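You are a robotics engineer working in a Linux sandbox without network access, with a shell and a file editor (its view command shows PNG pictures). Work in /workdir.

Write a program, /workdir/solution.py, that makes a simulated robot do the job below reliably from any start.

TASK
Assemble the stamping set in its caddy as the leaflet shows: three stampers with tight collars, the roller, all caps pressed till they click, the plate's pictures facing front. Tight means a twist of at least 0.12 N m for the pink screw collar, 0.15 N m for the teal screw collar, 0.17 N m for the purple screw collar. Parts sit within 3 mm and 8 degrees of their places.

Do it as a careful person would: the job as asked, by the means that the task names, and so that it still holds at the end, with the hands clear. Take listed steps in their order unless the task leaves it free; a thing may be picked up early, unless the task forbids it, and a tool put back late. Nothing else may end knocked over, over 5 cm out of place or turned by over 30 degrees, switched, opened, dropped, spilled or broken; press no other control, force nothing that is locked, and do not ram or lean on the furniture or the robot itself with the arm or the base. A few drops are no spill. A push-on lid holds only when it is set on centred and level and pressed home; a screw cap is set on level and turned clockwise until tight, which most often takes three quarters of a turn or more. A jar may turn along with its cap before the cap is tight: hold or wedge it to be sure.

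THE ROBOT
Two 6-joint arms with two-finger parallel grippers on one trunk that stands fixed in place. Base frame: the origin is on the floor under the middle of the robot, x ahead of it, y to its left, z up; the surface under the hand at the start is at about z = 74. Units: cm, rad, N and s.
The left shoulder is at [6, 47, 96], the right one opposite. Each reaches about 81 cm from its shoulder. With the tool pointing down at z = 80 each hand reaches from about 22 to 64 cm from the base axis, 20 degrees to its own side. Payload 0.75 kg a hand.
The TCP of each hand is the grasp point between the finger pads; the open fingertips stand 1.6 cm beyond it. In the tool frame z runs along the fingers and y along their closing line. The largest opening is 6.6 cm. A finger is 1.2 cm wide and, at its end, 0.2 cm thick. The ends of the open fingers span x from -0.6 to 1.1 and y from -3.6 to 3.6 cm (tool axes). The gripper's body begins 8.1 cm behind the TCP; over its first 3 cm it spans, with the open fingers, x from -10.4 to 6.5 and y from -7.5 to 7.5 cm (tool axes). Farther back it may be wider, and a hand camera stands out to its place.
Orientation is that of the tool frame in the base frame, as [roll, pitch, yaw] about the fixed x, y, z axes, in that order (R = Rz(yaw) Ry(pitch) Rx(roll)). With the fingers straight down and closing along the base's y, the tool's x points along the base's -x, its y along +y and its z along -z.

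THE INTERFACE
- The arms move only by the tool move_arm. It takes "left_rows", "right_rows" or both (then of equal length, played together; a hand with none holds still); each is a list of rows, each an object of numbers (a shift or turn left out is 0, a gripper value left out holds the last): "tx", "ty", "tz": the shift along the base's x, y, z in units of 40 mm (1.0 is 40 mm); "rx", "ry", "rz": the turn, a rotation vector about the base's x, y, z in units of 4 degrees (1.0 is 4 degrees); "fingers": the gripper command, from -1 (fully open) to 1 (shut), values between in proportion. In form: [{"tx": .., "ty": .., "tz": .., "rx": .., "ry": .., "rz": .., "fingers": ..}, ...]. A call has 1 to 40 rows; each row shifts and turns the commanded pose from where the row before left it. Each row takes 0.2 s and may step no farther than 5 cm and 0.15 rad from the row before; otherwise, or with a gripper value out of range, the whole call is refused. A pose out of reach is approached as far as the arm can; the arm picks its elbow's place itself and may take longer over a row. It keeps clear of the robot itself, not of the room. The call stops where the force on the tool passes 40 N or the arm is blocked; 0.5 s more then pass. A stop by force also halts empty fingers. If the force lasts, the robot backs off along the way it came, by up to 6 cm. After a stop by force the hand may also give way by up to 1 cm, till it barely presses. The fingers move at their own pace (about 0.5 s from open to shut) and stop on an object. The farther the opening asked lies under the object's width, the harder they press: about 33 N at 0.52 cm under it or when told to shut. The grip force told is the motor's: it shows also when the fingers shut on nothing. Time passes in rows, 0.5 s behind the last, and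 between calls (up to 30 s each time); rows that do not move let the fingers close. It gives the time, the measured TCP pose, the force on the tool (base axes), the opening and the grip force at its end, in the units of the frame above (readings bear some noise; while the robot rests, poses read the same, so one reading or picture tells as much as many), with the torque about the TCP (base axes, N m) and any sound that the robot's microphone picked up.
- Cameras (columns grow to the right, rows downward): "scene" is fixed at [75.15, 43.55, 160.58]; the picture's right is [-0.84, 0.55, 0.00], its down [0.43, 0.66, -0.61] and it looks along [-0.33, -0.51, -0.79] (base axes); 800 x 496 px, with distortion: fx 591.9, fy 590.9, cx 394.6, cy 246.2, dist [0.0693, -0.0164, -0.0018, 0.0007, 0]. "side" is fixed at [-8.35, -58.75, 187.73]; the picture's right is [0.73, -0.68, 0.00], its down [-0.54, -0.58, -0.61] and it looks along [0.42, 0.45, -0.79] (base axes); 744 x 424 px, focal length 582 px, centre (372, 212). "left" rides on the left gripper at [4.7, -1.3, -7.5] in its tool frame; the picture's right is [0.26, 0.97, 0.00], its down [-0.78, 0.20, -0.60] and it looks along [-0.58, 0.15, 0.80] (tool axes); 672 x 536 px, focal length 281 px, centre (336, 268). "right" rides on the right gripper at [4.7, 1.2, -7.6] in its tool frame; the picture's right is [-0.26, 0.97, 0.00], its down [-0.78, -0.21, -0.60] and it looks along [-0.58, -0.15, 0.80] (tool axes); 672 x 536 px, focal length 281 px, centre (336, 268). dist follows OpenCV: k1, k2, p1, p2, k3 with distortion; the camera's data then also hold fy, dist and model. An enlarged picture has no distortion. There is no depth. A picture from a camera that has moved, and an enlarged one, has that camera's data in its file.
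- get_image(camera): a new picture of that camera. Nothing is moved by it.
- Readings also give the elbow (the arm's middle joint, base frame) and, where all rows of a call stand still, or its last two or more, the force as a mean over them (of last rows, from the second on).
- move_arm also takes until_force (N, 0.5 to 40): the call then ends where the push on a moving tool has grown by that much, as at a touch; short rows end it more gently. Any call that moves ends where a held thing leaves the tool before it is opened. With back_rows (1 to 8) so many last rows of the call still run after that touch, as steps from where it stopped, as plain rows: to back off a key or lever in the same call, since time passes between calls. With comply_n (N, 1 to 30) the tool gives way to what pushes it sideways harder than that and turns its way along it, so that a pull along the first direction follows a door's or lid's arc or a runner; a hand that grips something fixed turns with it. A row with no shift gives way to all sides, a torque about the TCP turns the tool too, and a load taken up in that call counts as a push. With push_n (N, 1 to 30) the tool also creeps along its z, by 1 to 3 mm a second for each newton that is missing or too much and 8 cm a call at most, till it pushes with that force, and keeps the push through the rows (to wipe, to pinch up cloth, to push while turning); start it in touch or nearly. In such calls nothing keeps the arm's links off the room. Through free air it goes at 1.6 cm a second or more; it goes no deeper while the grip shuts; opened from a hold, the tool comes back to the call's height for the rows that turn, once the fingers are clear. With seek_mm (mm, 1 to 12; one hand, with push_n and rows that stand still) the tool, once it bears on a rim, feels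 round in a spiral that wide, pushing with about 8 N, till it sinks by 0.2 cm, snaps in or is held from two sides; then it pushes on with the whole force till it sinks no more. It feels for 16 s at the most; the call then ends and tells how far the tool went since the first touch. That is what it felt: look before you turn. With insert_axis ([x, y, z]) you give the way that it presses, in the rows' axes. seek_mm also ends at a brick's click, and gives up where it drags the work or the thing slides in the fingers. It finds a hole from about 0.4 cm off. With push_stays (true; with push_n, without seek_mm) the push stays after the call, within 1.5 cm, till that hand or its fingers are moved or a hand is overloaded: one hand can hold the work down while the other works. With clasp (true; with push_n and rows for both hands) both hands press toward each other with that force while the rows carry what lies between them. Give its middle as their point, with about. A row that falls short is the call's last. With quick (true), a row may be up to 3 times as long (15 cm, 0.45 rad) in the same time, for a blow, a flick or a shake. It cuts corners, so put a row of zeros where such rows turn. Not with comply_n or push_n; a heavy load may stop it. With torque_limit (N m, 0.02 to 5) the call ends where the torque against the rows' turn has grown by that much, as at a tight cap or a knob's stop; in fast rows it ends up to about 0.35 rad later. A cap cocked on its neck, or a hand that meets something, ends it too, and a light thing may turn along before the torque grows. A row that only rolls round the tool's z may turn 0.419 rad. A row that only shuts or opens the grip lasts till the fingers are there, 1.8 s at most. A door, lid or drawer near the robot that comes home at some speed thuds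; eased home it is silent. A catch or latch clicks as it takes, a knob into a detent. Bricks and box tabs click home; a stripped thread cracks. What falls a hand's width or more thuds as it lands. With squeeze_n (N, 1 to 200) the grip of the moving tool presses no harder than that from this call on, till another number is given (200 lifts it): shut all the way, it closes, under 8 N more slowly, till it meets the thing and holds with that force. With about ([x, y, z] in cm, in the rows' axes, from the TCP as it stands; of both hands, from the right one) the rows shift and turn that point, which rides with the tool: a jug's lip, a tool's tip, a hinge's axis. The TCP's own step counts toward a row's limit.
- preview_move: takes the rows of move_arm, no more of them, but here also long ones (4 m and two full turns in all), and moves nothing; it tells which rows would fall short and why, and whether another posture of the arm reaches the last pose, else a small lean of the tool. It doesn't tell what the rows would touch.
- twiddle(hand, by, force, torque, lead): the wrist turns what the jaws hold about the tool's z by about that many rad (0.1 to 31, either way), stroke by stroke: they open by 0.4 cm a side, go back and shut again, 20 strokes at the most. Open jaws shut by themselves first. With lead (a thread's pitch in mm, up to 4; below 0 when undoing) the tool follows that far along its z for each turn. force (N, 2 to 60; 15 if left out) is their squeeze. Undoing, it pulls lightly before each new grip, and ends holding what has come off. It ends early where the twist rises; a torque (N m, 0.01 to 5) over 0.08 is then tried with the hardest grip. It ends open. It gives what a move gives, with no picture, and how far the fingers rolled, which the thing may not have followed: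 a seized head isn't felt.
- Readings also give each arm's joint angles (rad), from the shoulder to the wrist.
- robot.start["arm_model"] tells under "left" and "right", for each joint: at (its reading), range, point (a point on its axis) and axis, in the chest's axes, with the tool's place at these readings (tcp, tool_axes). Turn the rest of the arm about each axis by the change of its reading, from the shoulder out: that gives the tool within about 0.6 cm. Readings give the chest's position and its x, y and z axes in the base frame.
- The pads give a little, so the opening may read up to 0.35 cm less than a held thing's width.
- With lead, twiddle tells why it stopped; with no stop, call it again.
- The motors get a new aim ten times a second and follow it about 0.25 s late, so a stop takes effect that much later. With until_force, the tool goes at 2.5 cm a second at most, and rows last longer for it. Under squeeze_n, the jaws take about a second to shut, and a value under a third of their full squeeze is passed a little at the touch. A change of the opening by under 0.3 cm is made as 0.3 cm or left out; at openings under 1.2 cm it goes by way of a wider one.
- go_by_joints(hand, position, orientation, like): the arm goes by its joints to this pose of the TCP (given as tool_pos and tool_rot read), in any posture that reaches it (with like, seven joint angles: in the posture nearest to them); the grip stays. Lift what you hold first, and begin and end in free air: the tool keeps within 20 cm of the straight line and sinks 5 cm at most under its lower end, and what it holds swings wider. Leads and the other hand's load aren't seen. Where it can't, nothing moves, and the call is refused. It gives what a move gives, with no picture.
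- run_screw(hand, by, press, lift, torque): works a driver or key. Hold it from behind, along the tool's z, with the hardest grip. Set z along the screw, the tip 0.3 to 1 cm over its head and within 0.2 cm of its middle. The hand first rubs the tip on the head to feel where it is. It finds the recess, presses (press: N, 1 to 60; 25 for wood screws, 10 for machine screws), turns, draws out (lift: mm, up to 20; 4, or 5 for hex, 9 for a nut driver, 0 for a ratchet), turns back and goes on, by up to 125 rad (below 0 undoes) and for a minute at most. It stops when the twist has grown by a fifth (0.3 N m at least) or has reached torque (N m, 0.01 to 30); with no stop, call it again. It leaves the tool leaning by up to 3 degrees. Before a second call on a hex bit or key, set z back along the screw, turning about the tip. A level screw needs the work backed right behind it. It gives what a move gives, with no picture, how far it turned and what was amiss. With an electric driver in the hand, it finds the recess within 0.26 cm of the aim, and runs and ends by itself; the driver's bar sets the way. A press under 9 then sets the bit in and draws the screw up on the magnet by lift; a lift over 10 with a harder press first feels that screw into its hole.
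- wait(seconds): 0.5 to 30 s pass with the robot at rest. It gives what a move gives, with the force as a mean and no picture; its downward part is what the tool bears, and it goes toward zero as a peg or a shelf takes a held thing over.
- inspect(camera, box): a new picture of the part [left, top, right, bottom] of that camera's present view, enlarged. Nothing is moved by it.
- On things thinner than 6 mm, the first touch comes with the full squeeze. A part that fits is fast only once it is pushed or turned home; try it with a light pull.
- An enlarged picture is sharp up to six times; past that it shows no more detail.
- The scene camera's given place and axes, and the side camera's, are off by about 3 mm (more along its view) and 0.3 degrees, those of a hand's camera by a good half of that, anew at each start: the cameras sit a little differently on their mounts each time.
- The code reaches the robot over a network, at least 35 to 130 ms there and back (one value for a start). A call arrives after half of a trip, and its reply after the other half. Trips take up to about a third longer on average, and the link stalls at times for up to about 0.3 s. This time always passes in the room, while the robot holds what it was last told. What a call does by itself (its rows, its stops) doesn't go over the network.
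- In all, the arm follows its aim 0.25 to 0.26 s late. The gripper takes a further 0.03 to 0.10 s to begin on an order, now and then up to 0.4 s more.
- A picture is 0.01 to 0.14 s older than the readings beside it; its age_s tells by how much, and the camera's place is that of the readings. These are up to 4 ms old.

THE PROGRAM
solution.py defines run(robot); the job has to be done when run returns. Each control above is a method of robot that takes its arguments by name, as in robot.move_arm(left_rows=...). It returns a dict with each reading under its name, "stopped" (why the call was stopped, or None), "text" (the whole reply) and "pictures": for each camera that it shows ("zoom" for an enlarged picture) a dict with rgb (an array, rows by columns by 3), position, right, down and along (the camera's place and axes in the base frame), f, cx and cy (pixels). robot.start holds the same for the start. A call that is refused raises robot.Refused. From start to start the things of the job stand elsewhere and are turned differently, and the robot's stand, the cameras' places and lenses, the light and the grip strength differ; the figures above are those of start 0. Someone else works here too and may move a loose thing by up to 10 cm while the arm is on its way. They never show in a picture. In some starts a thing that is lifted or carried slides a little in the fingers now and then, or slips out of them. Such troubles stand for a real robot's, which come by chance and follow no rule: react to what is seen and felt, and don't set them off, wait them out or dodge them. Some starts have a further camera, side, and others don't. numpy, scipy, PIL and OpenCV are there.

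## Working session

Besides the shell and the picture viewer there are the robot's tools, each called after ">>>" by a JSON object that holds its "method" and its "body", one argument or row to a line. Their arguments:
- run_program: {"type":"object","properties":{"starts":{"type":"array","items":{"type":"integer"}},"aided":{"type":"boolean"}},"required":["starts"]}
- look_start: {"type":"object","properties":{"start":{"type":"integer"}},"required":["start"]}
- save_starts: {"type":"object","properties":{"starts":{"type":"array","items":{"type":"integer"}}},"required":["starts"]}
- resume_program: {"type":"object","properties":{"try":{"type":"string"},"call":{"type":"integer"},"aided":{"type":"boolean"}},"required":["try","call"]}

Start 0 reads:
time: 0.0
left_tool_pos: [34.39, 7.73, 102.96]
left_tool_rot: [3.129, -0.009, 3.138]
left_contact_force: [0.3, -0.8, 0.2]
left_moment: [0.07, 0.03, -0.02]
left_width: 6.6
left_grip_force: 0.0
left_joint angles: [0.944, 0.471, 0.0, 1.002, 0.0, 1.684, 0.939]
left_elbow: [17.09, 31.71, 120.0]
right_tool_pos: [31.37, -16.25, 109.25]
right_tool_rot: [-3.131, -0.01, -3.138]
right_contact_force: [-0.2, 0.7, 0.0]
right_moment: [0.04, -0.02, 0.06]
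right_width: 6.6
right_grip_force: 0.0
right_joint angles: [0.88, 0.155, 0.0, 1.265, 0.002, 1.737, 0.876]
right_elbow: [12.69, -38.9, 124.71]
chest position: [-0.0, -0.0, 96.01]
chest axes: [[1.0, 0.0004, 0.0], [-0.0004, 1.0, 0.0], [0.0, 0.0, 1.0]]
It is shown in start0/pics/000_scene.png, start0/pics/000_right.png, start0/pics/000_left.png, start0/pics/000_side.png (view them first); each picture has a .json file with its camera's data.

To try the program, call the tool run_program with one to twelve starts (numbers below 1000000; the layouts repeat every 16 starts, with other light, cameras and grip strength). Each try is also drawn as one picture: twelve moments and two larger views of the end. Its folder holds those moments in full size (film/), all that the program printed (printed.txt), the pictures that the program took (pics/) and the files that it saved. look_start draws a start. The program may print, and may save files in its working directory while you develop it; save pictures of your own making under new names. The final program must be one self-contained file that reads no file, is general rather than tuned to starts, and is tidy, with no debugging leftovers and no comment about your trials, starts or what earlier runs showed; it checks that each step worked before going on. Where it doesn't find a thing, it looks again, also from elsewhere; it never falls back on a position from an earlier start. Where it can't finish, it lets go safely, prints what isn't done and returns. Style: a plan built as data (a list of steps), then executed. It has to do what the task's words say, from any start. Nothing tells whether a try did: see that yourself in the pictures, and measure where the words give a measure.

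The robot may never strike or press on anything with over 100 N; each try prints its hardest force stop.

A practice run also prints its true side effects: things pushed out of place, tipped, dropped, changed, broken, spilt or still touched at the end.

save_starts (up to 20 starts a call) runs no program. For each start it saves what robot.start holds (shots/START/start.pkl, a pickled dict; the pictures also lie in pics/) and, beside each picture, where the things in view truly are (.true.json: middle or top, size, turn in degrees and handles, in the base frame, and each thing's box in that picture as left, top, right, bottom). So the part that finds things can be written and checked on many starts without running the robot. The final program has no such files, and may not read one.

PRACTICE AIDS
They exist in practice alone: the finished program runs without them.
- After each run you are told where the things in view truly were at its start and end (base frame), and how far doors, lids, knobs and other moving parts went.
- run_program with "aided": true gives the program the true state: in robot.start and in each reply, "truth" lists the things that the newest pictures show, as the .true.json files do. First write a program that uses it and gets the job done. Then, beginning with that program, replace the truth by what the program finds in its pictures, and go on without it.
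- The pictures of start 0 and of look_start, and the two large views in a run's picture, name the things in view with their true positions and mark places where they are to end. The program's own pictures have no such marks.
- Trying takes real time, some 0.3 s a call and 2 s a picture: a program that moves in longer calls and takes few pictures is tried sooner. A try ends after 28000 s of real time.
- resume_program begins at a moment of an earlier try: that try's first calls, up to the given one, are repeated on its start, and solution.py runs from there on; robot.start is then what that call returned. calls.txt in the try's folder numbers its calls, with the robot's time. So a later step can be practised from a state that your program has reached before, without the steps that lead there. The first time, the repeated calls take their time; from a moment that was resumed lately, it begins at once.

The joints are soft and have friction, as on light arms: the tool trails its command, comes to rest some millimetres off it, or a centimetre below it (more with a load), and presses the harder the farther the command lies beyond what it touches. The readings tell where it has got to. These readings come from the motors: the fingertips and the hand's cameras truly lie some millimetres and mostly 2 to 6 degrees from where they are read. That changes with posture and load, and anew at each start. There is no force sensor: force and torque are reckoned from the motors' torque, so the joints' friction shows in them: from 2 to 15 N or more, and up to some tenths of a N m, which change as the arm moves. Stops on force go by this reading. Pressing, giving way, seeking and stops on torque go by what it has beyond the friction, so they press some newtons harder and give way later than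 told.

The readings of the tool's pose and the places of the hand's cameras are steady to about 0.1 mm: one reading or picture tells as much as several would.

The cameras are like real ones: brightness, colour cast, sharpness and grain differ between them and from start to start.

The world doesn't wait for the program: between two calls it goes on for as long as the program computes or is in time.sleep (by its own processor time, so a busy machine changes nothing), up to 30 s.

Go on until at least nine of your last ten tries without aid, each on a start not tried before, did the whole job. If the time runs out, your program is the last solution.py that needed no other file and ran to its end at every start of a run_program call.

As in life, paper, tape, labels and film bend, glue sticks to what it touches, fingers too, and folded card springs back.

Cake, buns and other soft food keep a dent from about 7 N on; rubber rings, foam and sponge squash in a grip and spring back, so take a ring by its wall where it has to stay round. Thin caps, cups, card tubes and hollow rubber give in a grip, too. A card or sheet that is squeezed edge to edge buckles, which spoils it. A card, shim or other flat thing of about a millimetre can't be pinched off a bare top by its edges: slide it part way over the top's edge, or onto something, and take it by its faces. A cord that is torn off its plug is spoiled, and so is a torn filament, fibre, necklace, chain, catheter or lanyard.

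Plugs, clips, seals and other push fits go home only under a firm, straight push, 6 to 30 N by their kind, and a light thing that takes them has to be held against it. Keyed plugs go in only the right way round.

```bash
cd /workdir; ls -laR . | head -60; nproc; free -g; python3 -c "import numpy, scipy, cv2, PIL; print(numpy.__version__, scipy.__version__, cv2.__version__, PIL.__version__)"; pip list 2>/dev/null
```

```text
.:
total 16
drwxr-xr-x  4 agent agent 4096 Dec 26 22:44 .
drwxr-xr-x 22 root  root  4096 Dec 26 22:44 ..
drwxr-xr-x  2 agent agent 4096 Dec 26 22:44 pics
drwxr-xr-x  3 agent agent 4096 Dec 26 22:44 start0

./pics:
total 8
drwxr-xr-x 2 agent agent 4096 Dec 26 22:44 .
drwxr-xr-x 4 agent agent 4096 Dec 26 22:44 ..

./start0:
total 12
drwxr-xr-x 3 agent agent 4096 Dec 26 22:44 .
drwxr-xr-x 4 agent agent 4096 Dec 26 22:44 ..
drwxr-xr-x 2 agent agent 4096 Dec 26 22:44 pics

./start0/pics:
total 2072
drwxr-xr-x 2 agent agent   4096 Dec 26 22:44 .
drwxr-xr-x 3 agent agent   4096 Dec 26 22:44 ..
-rw-r--r-- 1 agent agent    189 Jan  1  1970 000_left.json
-rw-r--r-- 1 agent agent 547066 Jan  1  1970 000_left.png
-rw-r--r-- 1 agent agent    198 Jan  1  1970 000_right.json
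-rw-r--r-- 1 agent agent 504556 Jan  1  1970 000_right.png
-rw-r--r-- 1 agent agent    274 Jan  1  1970 000_scene.json
-rw-r--r-- 1 agent agent 545928 Jan  1  1970 000_scene.png
-rw-r--r-- 1 agent agent    197 Jan  1  1970 000_side.json
-rw-r--r-- 1 agent agent 490089 Jan  1  1970 000_side.png
2
               total        used        free      shared  buff/cache   available
Mem:               3           0           3           0           0           3
Swap:              0           0           0
2.3.5 1.16.1 4.12.0 12.3.0
```

View /workdir/start0/pics/000_scene.png

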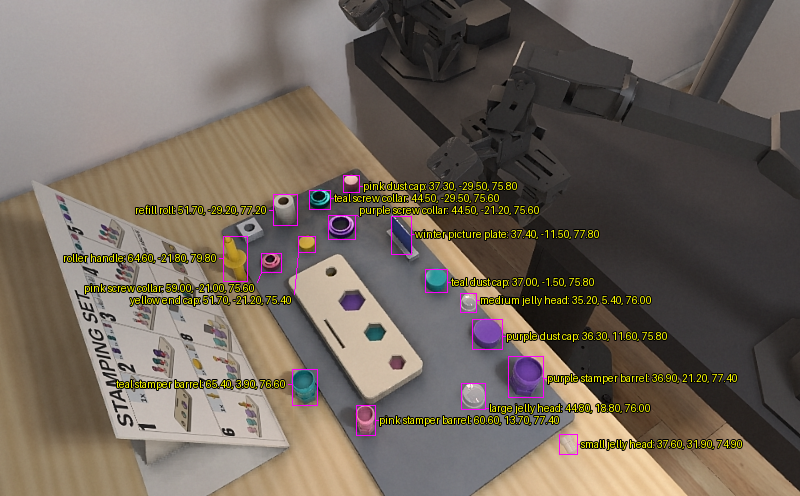

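View /workdir/start0/pics/000_right.png

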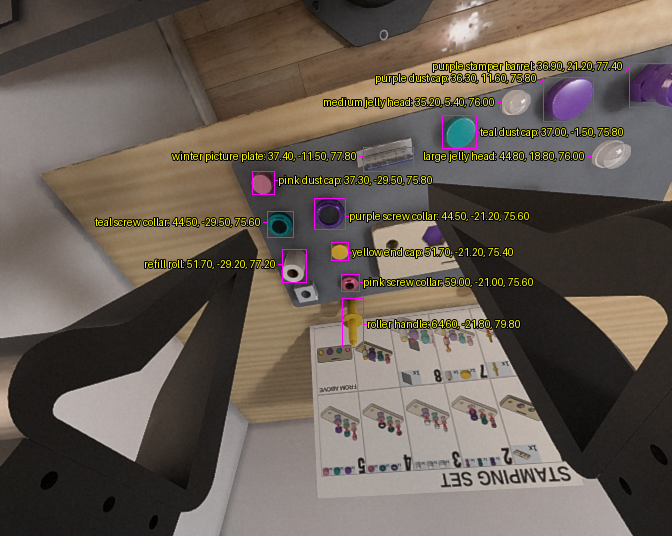

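View /workdir/start0/pics/000_left.png

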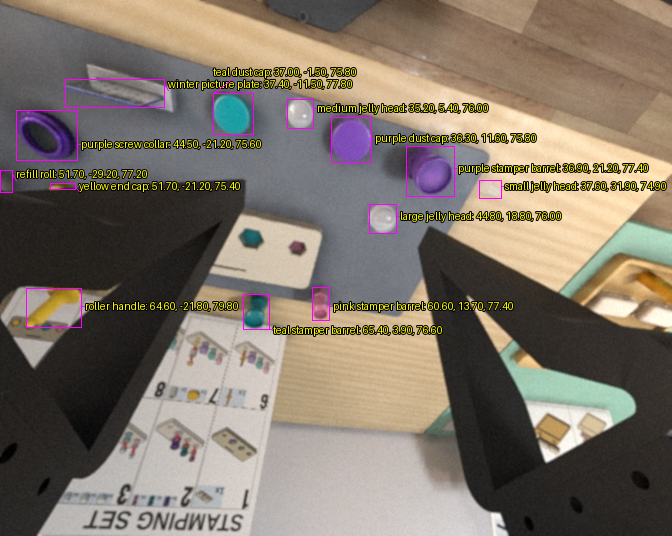

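View /workdir/start0/pics/000_side.png

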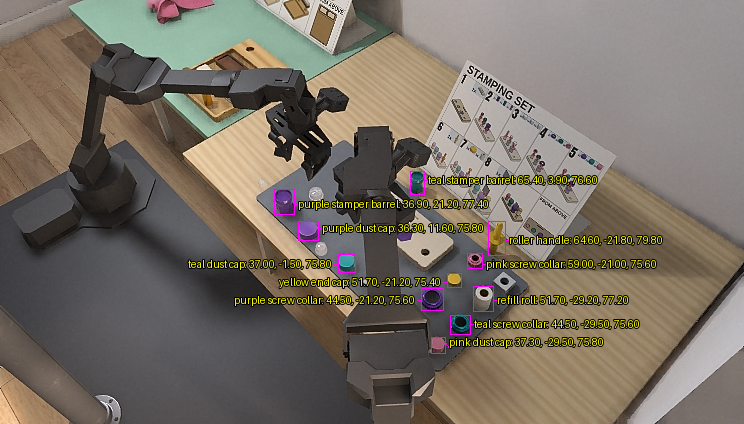

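>>> {"method": "save_starts", "body": {
  "starts": [0,1,2,3,4,5,6,7,8,9,10,11,12,13,14,15]
}}

```text
shots/0: start.pkl, pics/000_scene.true.json, pics/000_right.true.json, pics/000_left.true.json, pics/000_side.true.json
shots/1: start.pkl, pics/000_scene.true.json, pics/000_right.true.json, pics/000_left.true.json, pics/000_side.true.json
shots/2: start.pkl, pics/000_scene.true.json, pics/000_right.true.json, pics/000_left.true.json, pics/000_side.true.json
shots/3: start.pkl, pics/000_scene.true.json, pics/000_right.true.json, pics/000_left.true.json, pics/000_side.true.json
shots/4: start.pkl, pics/000_scene.true.json, pics/000_right.true.json, pics/000_left.true.json, pics/000_side.true.json
shots/5: start.pkl, pics/000_scene.true.json, pics/000_right.true.json, pics/000_left.true.json, pics/000_side.true.json
shots/6: start.pkl, pics/000_scene.true.json, pics/000_right.true.json, pics/000_left.true.json, pics/000_side.true.json
shots/7: start.pkl, pics/000_scene.true.json, pics/000_right.true.json, pics/000_left.true.json, pics/000_side.true.json
shots/8: start.pkl, pics/000_scene.true.json, pics/000_right.true.json, pics/000_left.true.json, pics/000_side.true.json
shots/9: start.pkl, pics/000_scene.true.json, pics/000_right.true.json, pics/000_left.true.json, pics/000_side.true.json
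shots/10: start.pkl, pics/000_scene.true.json, pics/000_right.true.json, pics/000_left.true.json, pics/000_side.true.json
shots/11: start.pkl, pics/000_scene.true.json, pics/000_right.true.json, pics/000_left.true.json, pics/000_side.true.json
shots/12: start.pkl, pics/000_scene.true.json, pics/000_right.true.json, pics/000_left.true.json, pics/000_side.true.json
shots/13: start.pkl, pics/000_scene.true.json, pics/000_right.true.json, pics/000_left.true.json, pics/000_side.true.json
shots/14: start.pkl, pics/000_scene.true.json, pics/000_right.true.json, pics/000_left.true.json, pics/000_side.true.json
shots/15: start.pkl, pics/000_scene.true.json, pics/000_right.true.json, pics/000_left.true.json, pics/000_side.true.json
```

```bash
cd /workdir; cat start0/pics/*.json; echo; ls -R shots | head -40
```

```text
{"position": [29.71, 6.27, 110.49], "right": [-0.2521, 0.9676, 0.016], "down": [0.782, 0.194, 0.5923], "along": [0.57, 0.1618, -0.8055], "f": 280.7, "cx": 336.0, "cy": 268.0, "age_s": 0.04}{"position": [26.78, -14.92, 116.87], "right": [0.2525, 0.9675, -0.0115], "down": [0.783, -0.1973, 0.5899], "along": [0.5685, -0.1581, -0.8073], "f": 280.7, "cx": 336.0, "cy": 268.0, "age_s": 0.022}{"position": [75.15, 43.55, 160.58], "right": [-0.837, 0.5472, 0.0], "down": [0.4336, 0.6632, -0.6101], "along": [-0.3338, -0.5106, -0.7924], "f": 591.9, "cx": 394.6, "cy": 246.2, "fy": 590.9, "dist": [0.0693, -0.0164, -0.0018, 0.0007, 0], "model": "radial", "age_s": 0.031}{"position": [-8.35, -58.75, 187.73], "right": [0.7317, -0.6816, 0.0], "down": [-0.5377, -0.5772, -0.6146], "along": [0.4189, 0.4497, -0.7888], "f": 582.5, "cx": 372.0, "cy": 212.0, "age_s": 0.054}
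shots:
0
1
10
11
12
13
14
15
2
3
4
5
6
7
8
9

shots/0:
pics
start.pkl

shots/0/pics:
000_left.json
000_left.png
000_left.true.json
000_right.json
000_right.png
000_right.true.json
000_scene.json
000_scene.png
000_scene.true.json
000_side.json
000_side.png
000_side.true.json

shots/1:
pics
start.pkl
```

```bash
cd /workdir; cat shots/0/pics/000_scene.true.json; echo; python3 -c "
import pickle
d=pickle.load(open('shots/0/start.pkl','rb'))
for k,v in d.items():
    if k=='pictures':
        for c,p in v.items(): print(c,{a:(b if a!='rgb' else b.shape) for a,b in p.items()})
    else: print(k,':',v)
"; ls shots/*/pics | grep -c side.png; for i in $(seq 0 15); do ls shots/$i/pics | grep png | tr '\n' ' '; echo; done
```

```text
{"time_s": 0.0, "things": [{"name": "pink stamper barrel", "centre": [60.6, 13.7, 77.4], "size": [2.6, 2.6, 5.2], "yaw": 76.0, "tilt": 0, "foot_top_z": [74.8, 80.0], "box": [356, 405, 375, 435]}, {"name": "small jelly head", "centre": [37.6, 31.9, 74.9], "size": [2.0, 2.0, 2.5], "yaw": 161.0, "tilt": 99, "foot_top_z": [73.4, 76.5], "box": [559, 434, 577, 454]}, {"name": "teal stamper barrel", "centre": [65.4, 3.9, 76.6], "size": [3.5, 3.3, 5.2], "yaw": -69.0, "tilt": 0, "foot_top_z": [74.0, 79.2], "box": [292, 369, 317, 405]}, {"name": "medium jelly head", "centre": [35.2, 5.4, 76.0], "size": [2.7, 2.7, 2.5], "yaw": -17.0, "tilt": 0, "foot_top_z": [74.8, 77.3], "box": [460, 293, 476, 312]}, {"name": "purple stamper barrel", "centre": [36.9, 21.2, 77.4], "size": [4.4, 4.1, 5.2], "yaw": 19.0, "tilt": 0, "foot_top_z": [74.8, 80.0], "box": [508, 356, 543, 397]}, {"name": "large jelly head", "centre": [44.8, 18.8, 76.0], "size": [3.5, 3.5, 2.5], "yaw": -59.0, "tilt": 0, "foot_top_z": [74.8, 77.3], "box": [461, 383, 485, 409]}, {"name": "roller handle", "centre":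 [64.6, -21.8, 79.8], "size": [3.7, 3.7, 11.6], "yaw": 109.0, "tilt": 0, "foot_top_z": [74.0, 85.6], "box": [223, 236, 247, 281]}, {"name": "refill roll", "centre": [51.7, -29.2, 77.2], "size": [3.5, 3.5, 4.8], "yaw": -90.0, "tilt": 0, "foot_top_z": [74.8, 79.6], "box": [273, 194, 297, 225]}, {"name": "winter picture plate", "centre": [37.4, -11.5, 77.8], "size": [6.0, 0.2, 6.0], "yaw": -90.0, "tilt": 2, "foot_top_z": [74.8, 80.8], "box": [391, 216, 411, 254]}, {"name": "pink screw collar", "centre": [59.0, -21.0, 75.6], "size": [3.2, 3.2, 1.6], "yaw": -90.0, "tilt": 0, "foot_top_z": [74.8, 76.4], "box": [261, 253, 281, 272]}, {"name": "pink dust cap", "centre": [37.3, -29.5, 75.8], "size": [2.8, 2.8, 2.0], "yaw": -90.0, "tilt": 0, "foot_top_z": [74.8, 76.7], "box": [343, 175, 359, 192]}, {"name": "teal screw collar", "centre": [44.5, -29.5, 75.6], "size": [4.0, 4.0, 1.6], "yaw": -90.0, "tilt": 0, "foot_top_z": [74.8, 76.4], "box": [309, 190, 330, 209]}, {"name": "teal dust cap", "centre": [37.0, -1.5, 75.8], "size": [3.6, 3.6, 2.0], "yaw": -145.0, "tilt": 0, "foot_top_z": [74.8, 76.7], "box": [425, 269, 447, 292]}, {"name": "purple screw collar", "centre": [44.5, -21.2, 75.6], "size": [4.7, 4.7, 1.6], "yaw": -90.0, "tilt": 0, "foot_top_z": [74.8, 76.4], "box": [328, 215, 355, 239]}, {"name": "purple dust cap", "centre": [36.3, 11.6, 75.8], "size": [4.4, 4.4, 2.0], "yaw": -37.0, "tilt": 0, "foot_top_z": [74.8, 76.7], "box": [472, 319, 502, 349]}, {"name": "yellow end cap", "centre": [51.7, -21.2, 75.4], "size": [2.8, 2.8, 1.2], "yaw": -90.0, "tilt": 0, "foot_top_z": [74.8, 76.0], "box": [298, 236, 315, 252]}]}
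stopped : None
text : time: 0.0
left_tool_pos: [34.39, 7.73, 102.96]
left_tool_rot: [3.129, -0.009, 3.138]
left_contact_force: [0.3, -0.8, 0.2]
left_moment: [0.07, 0.03, -0.02]
left_width: 6.6
left_grip_force: 0.0
left_joint angles: [0.944, 0.471, 0.0, 1.002, 0.0, 1.684, 0.939]
left_elbow: [17.09, 31.71, 120.0]
right_tool_pos: [31.37, -16.25, 109.25]
right_tool_rot: [-3.131, -0.01, -3.138]
right_contact_force: [-0.2, 0.7, 0.0]
right_moment: [0.04, -0.02, 0.06]
right_width: 6.6
right_grip_force: 0.0
right_joint angles: [0.88, 0.155, 0.0, 1.265, 0.002, 1.737, 0.876]
right_elbow: [12.69, -38.9, 124.71]
chest position: [-0.0, -0.0, 96.01]
chest axes: [[1.0, 0.0004, 0.0], [-0.0004, 1.0, 0.0], [0.0, 0.0, 1.0]]
time : 0.0
left_tool_pos : [34.39, 7.73, 102.96]
left_tool_rot : [3.129, -0.009, 3.138]
left_contact_force : [0.3, -0.8, 0.2]
left_moment : [0.07, 0.03, -0.02]
left_width : 6.6
left_grip_force : 0.0
left_joint angles : [0.944, 0.471, 0.0, 1.002, 0.0, 1.684, 0.939]
left_elbow : [17.09, 31.71, 120.0]
right_tool_pos : [31.37, -16.25, 109.25]
right_tool_rot : [-3.131, -0.01, -3.138]
right_contact_force : [-0.2, 0.7, 0.0]
right_moment : [0.04, -0.02, 0.06]
right_width : 6.6
right_grip_force : 0.0
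right_joint angles : [0.88, 0.155, 0.0, 1.265, 0.002, 1.737, 0.876]
right_elbow : [12.69, -38.9, 124.71]
chest position : [-0.0, -0.0, 96.01]
chest axes : [[1.0, 0.0004, 0.0], [-0.0004, 1.0, 0.0], [0.0, 0.0, 1.0]]
scene {'position': array([ 75.15,  43.55, 160.58]), 'right': array([-0.837 ,  0.5472,  0.    ]), 'down': array([ 0.4336,  0.6632, -0.6101]), 'along': array([-0.3338, -0.5106, -0.7924]), 'f': 591.9, 'cx': 394.6, 'cy': 246.2, 'fy': 590.9, 'dist': array([ 0.0693, -0.0164, -0.0018,  0.0007,  0.    ]), 'model': 'radial', 'age_s': 0.031, 'rgb': (496, 800, 3)}
right {'position': array([ 26.78, -14.92, 116.87]), 'right': array([ 0.2525,  0.9675, -0.0115]), 'down': array([ 0.783 , -0.1973,  0.5899]), 'along': array([ 0.5685, -0.1581, -0.8073]), 'f': 280.7, 'cx': 336.0, 'cy': 268.0, 'age_s': 0.022, 'rgb': (536, 672, 3)}
left {'position': array([ 29.71,   6.27, 110.49]), 'right': array([-0.2521,  0.9676,  0.016 ]), 'down': array([0.782 , 0.194 , 0.5923]), 'along': array([ 0.57  ,  0.1618, -0.8055]), 'f': 280.7, 'cx': 336.0, 'cy': 268.0, 'age_s': 0.04, 'rgb': (536, 672, 3)}
side {'position': array([ -8.35, -58.75, 187.73]), 'right': array([ 0.7317, -0.6816,  0.    ]), 'down': array([-0.5377, -0.5772, -0.6146]), 'along': array([ 0.4189,  0.4497, -0.7888]), 'f': 582.5, 'cx': 372.0, 'cy': 212.0, 'age_s': 0.054, 'rgb': (424, 744, 3)}
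arm_model : {'left': {'at': [0.94492, 0.47176, 0.0, 1.00164, 0.0007, 1.68407, 0.93986], 'range': [[-3.05433, 3.05433], [-1.81514, 1.22173], [0.0, 0.0], [0.03491, 3.10669], [-3.05433, 3.05433], [-1.8326, 2.19911], [-3.05433, 3.05433]], 'point': [[6.0, 47.0, -4.81], [6.0, 47.0, 0.0], [6.0, 47.0, 0.0], [17.09, 31.65, 24.02], [28.75, 15.52, 25.96], [34.58, 7.45, 26.93], [34.48, 7.58, 16.46]], 'axis': [[0.0, 0.0, -1.0], [0.8105, 0.5858, 0.0], [0.0, 0.0, 0.0], [0.8105, 0.5858, 0.0], [-0.583, 0.8066, -0.0972], [0.8105, 0.5858, -0.0006], [0.0098, -0.0125, 0.9999]], 'slides': [False, False, False, False, False, False, False], 'tcp': [34.4, 7.7, 6.96], 'tool_axes': [[-1.0, 0.0043, 0.0091], [0.0044, 0.9999, 0.0125], [-0.0091, 0.0125, -0.9999]]}, 'right': {'at': [0.88, 0.15464, 0.0, 1.26536, 0.00227, 1.7373, 0.87616], 'range': [[-3.05433, 3.05433], [-1.81514, 1.22173], [0.0, 0.0], [0.03491, 3.10669], [-3.05433, 3.05433], [-1.8326, 2.19911], [-3.05433, 3.05433]], 'point': [[6.0, -47.0, -4.8], [6.0, -47.0, 0.0], [6.0, -47.0, 0.0], [12.69, -38.9, 28.72], [25.29, -23.66, 31.73], [31.59, -16.04, 33.23], [31.47, -16.15, 22.75]], 'axis': [[0.0, 0.0, 1.0], [-0.7708, 0.6371, 0.0], [0.0, 0.0, 0.0], [-0.7708, 0.6371, 0.0], [0.6299, 0.762, 0.1501], [-0.771, 0.6368, 0.0023], [-0.0119, -0.0107, -0.9999]], 'slides': [False, False, False, False, False, False, False], 'tcp': [31.36, -16.25, 13.25], 'tool_axes': [[-0.9999, -0.0034, 0.0111], [-0.0035, 0.9999, -0.0106], [-0.0111, -0.0107, -0.9999]]}}
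16
000_left.png 000_right.png 000_scene.png 000_side.png 
000_left.png 000_right.png 000_scene.png 000_side.png 
000_left.png 000_right.png 000_scene.png 000_side.png 
000_left.png 000_right.png 000_scene.png 000_side.png 
000_left.png 000_right.png 000_scene.png 000_side.png 
000_left.png 000_right.png 000_scene.png 000_side.png 
000_left.png 000_right.png 000_scene.png 000_side.png 
000_left.png 000_right.png 000_scene.png 000_side.png 
000_left.png 000_right.png 000_scene.png 000_side.png 
000_left.png 000_right.png 000_scene.png 000_side.png 
000_left.png 000_right.png 000_scene.png 000_side.png 
000_left.png 000_right.png 000_scene.png 000_side.png 
000_left.png 000_right.png 000_scene.png 000_side.png 
000_left.png 000_right.png 000_scene.png 000_side.png 
000_left.png 000_right.png 000_scene.png 000_side.png 
000_left.png 000_right.png 000_scene.png 000_side.png 
```

```bash
cd /workdir; mkdir -p tmp; python3 -c "
from PIL import Image
for k in range(4):
    W=Image.new('RGB',(1600,992))
    for j in range(4):
        im=Image.open(f'shots/{k*4+j}/pics/000_scene.png'); print(im.size)
        W.paste(im,((j%2)*800,(j//2)*496))
    W.save(f'tmp/m{k}.png')
"
```

```text
(800, 496)
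(800, 496)
(800, 496)
(800, 496)
(800, 496)
(800, 496)
(800, 496)
(800, 496)
(800, 496)
(800, 496)
(800, 496)
(800, 496)
(800, 496)
(800, 496)
(800, 496)
(800, 496)
```

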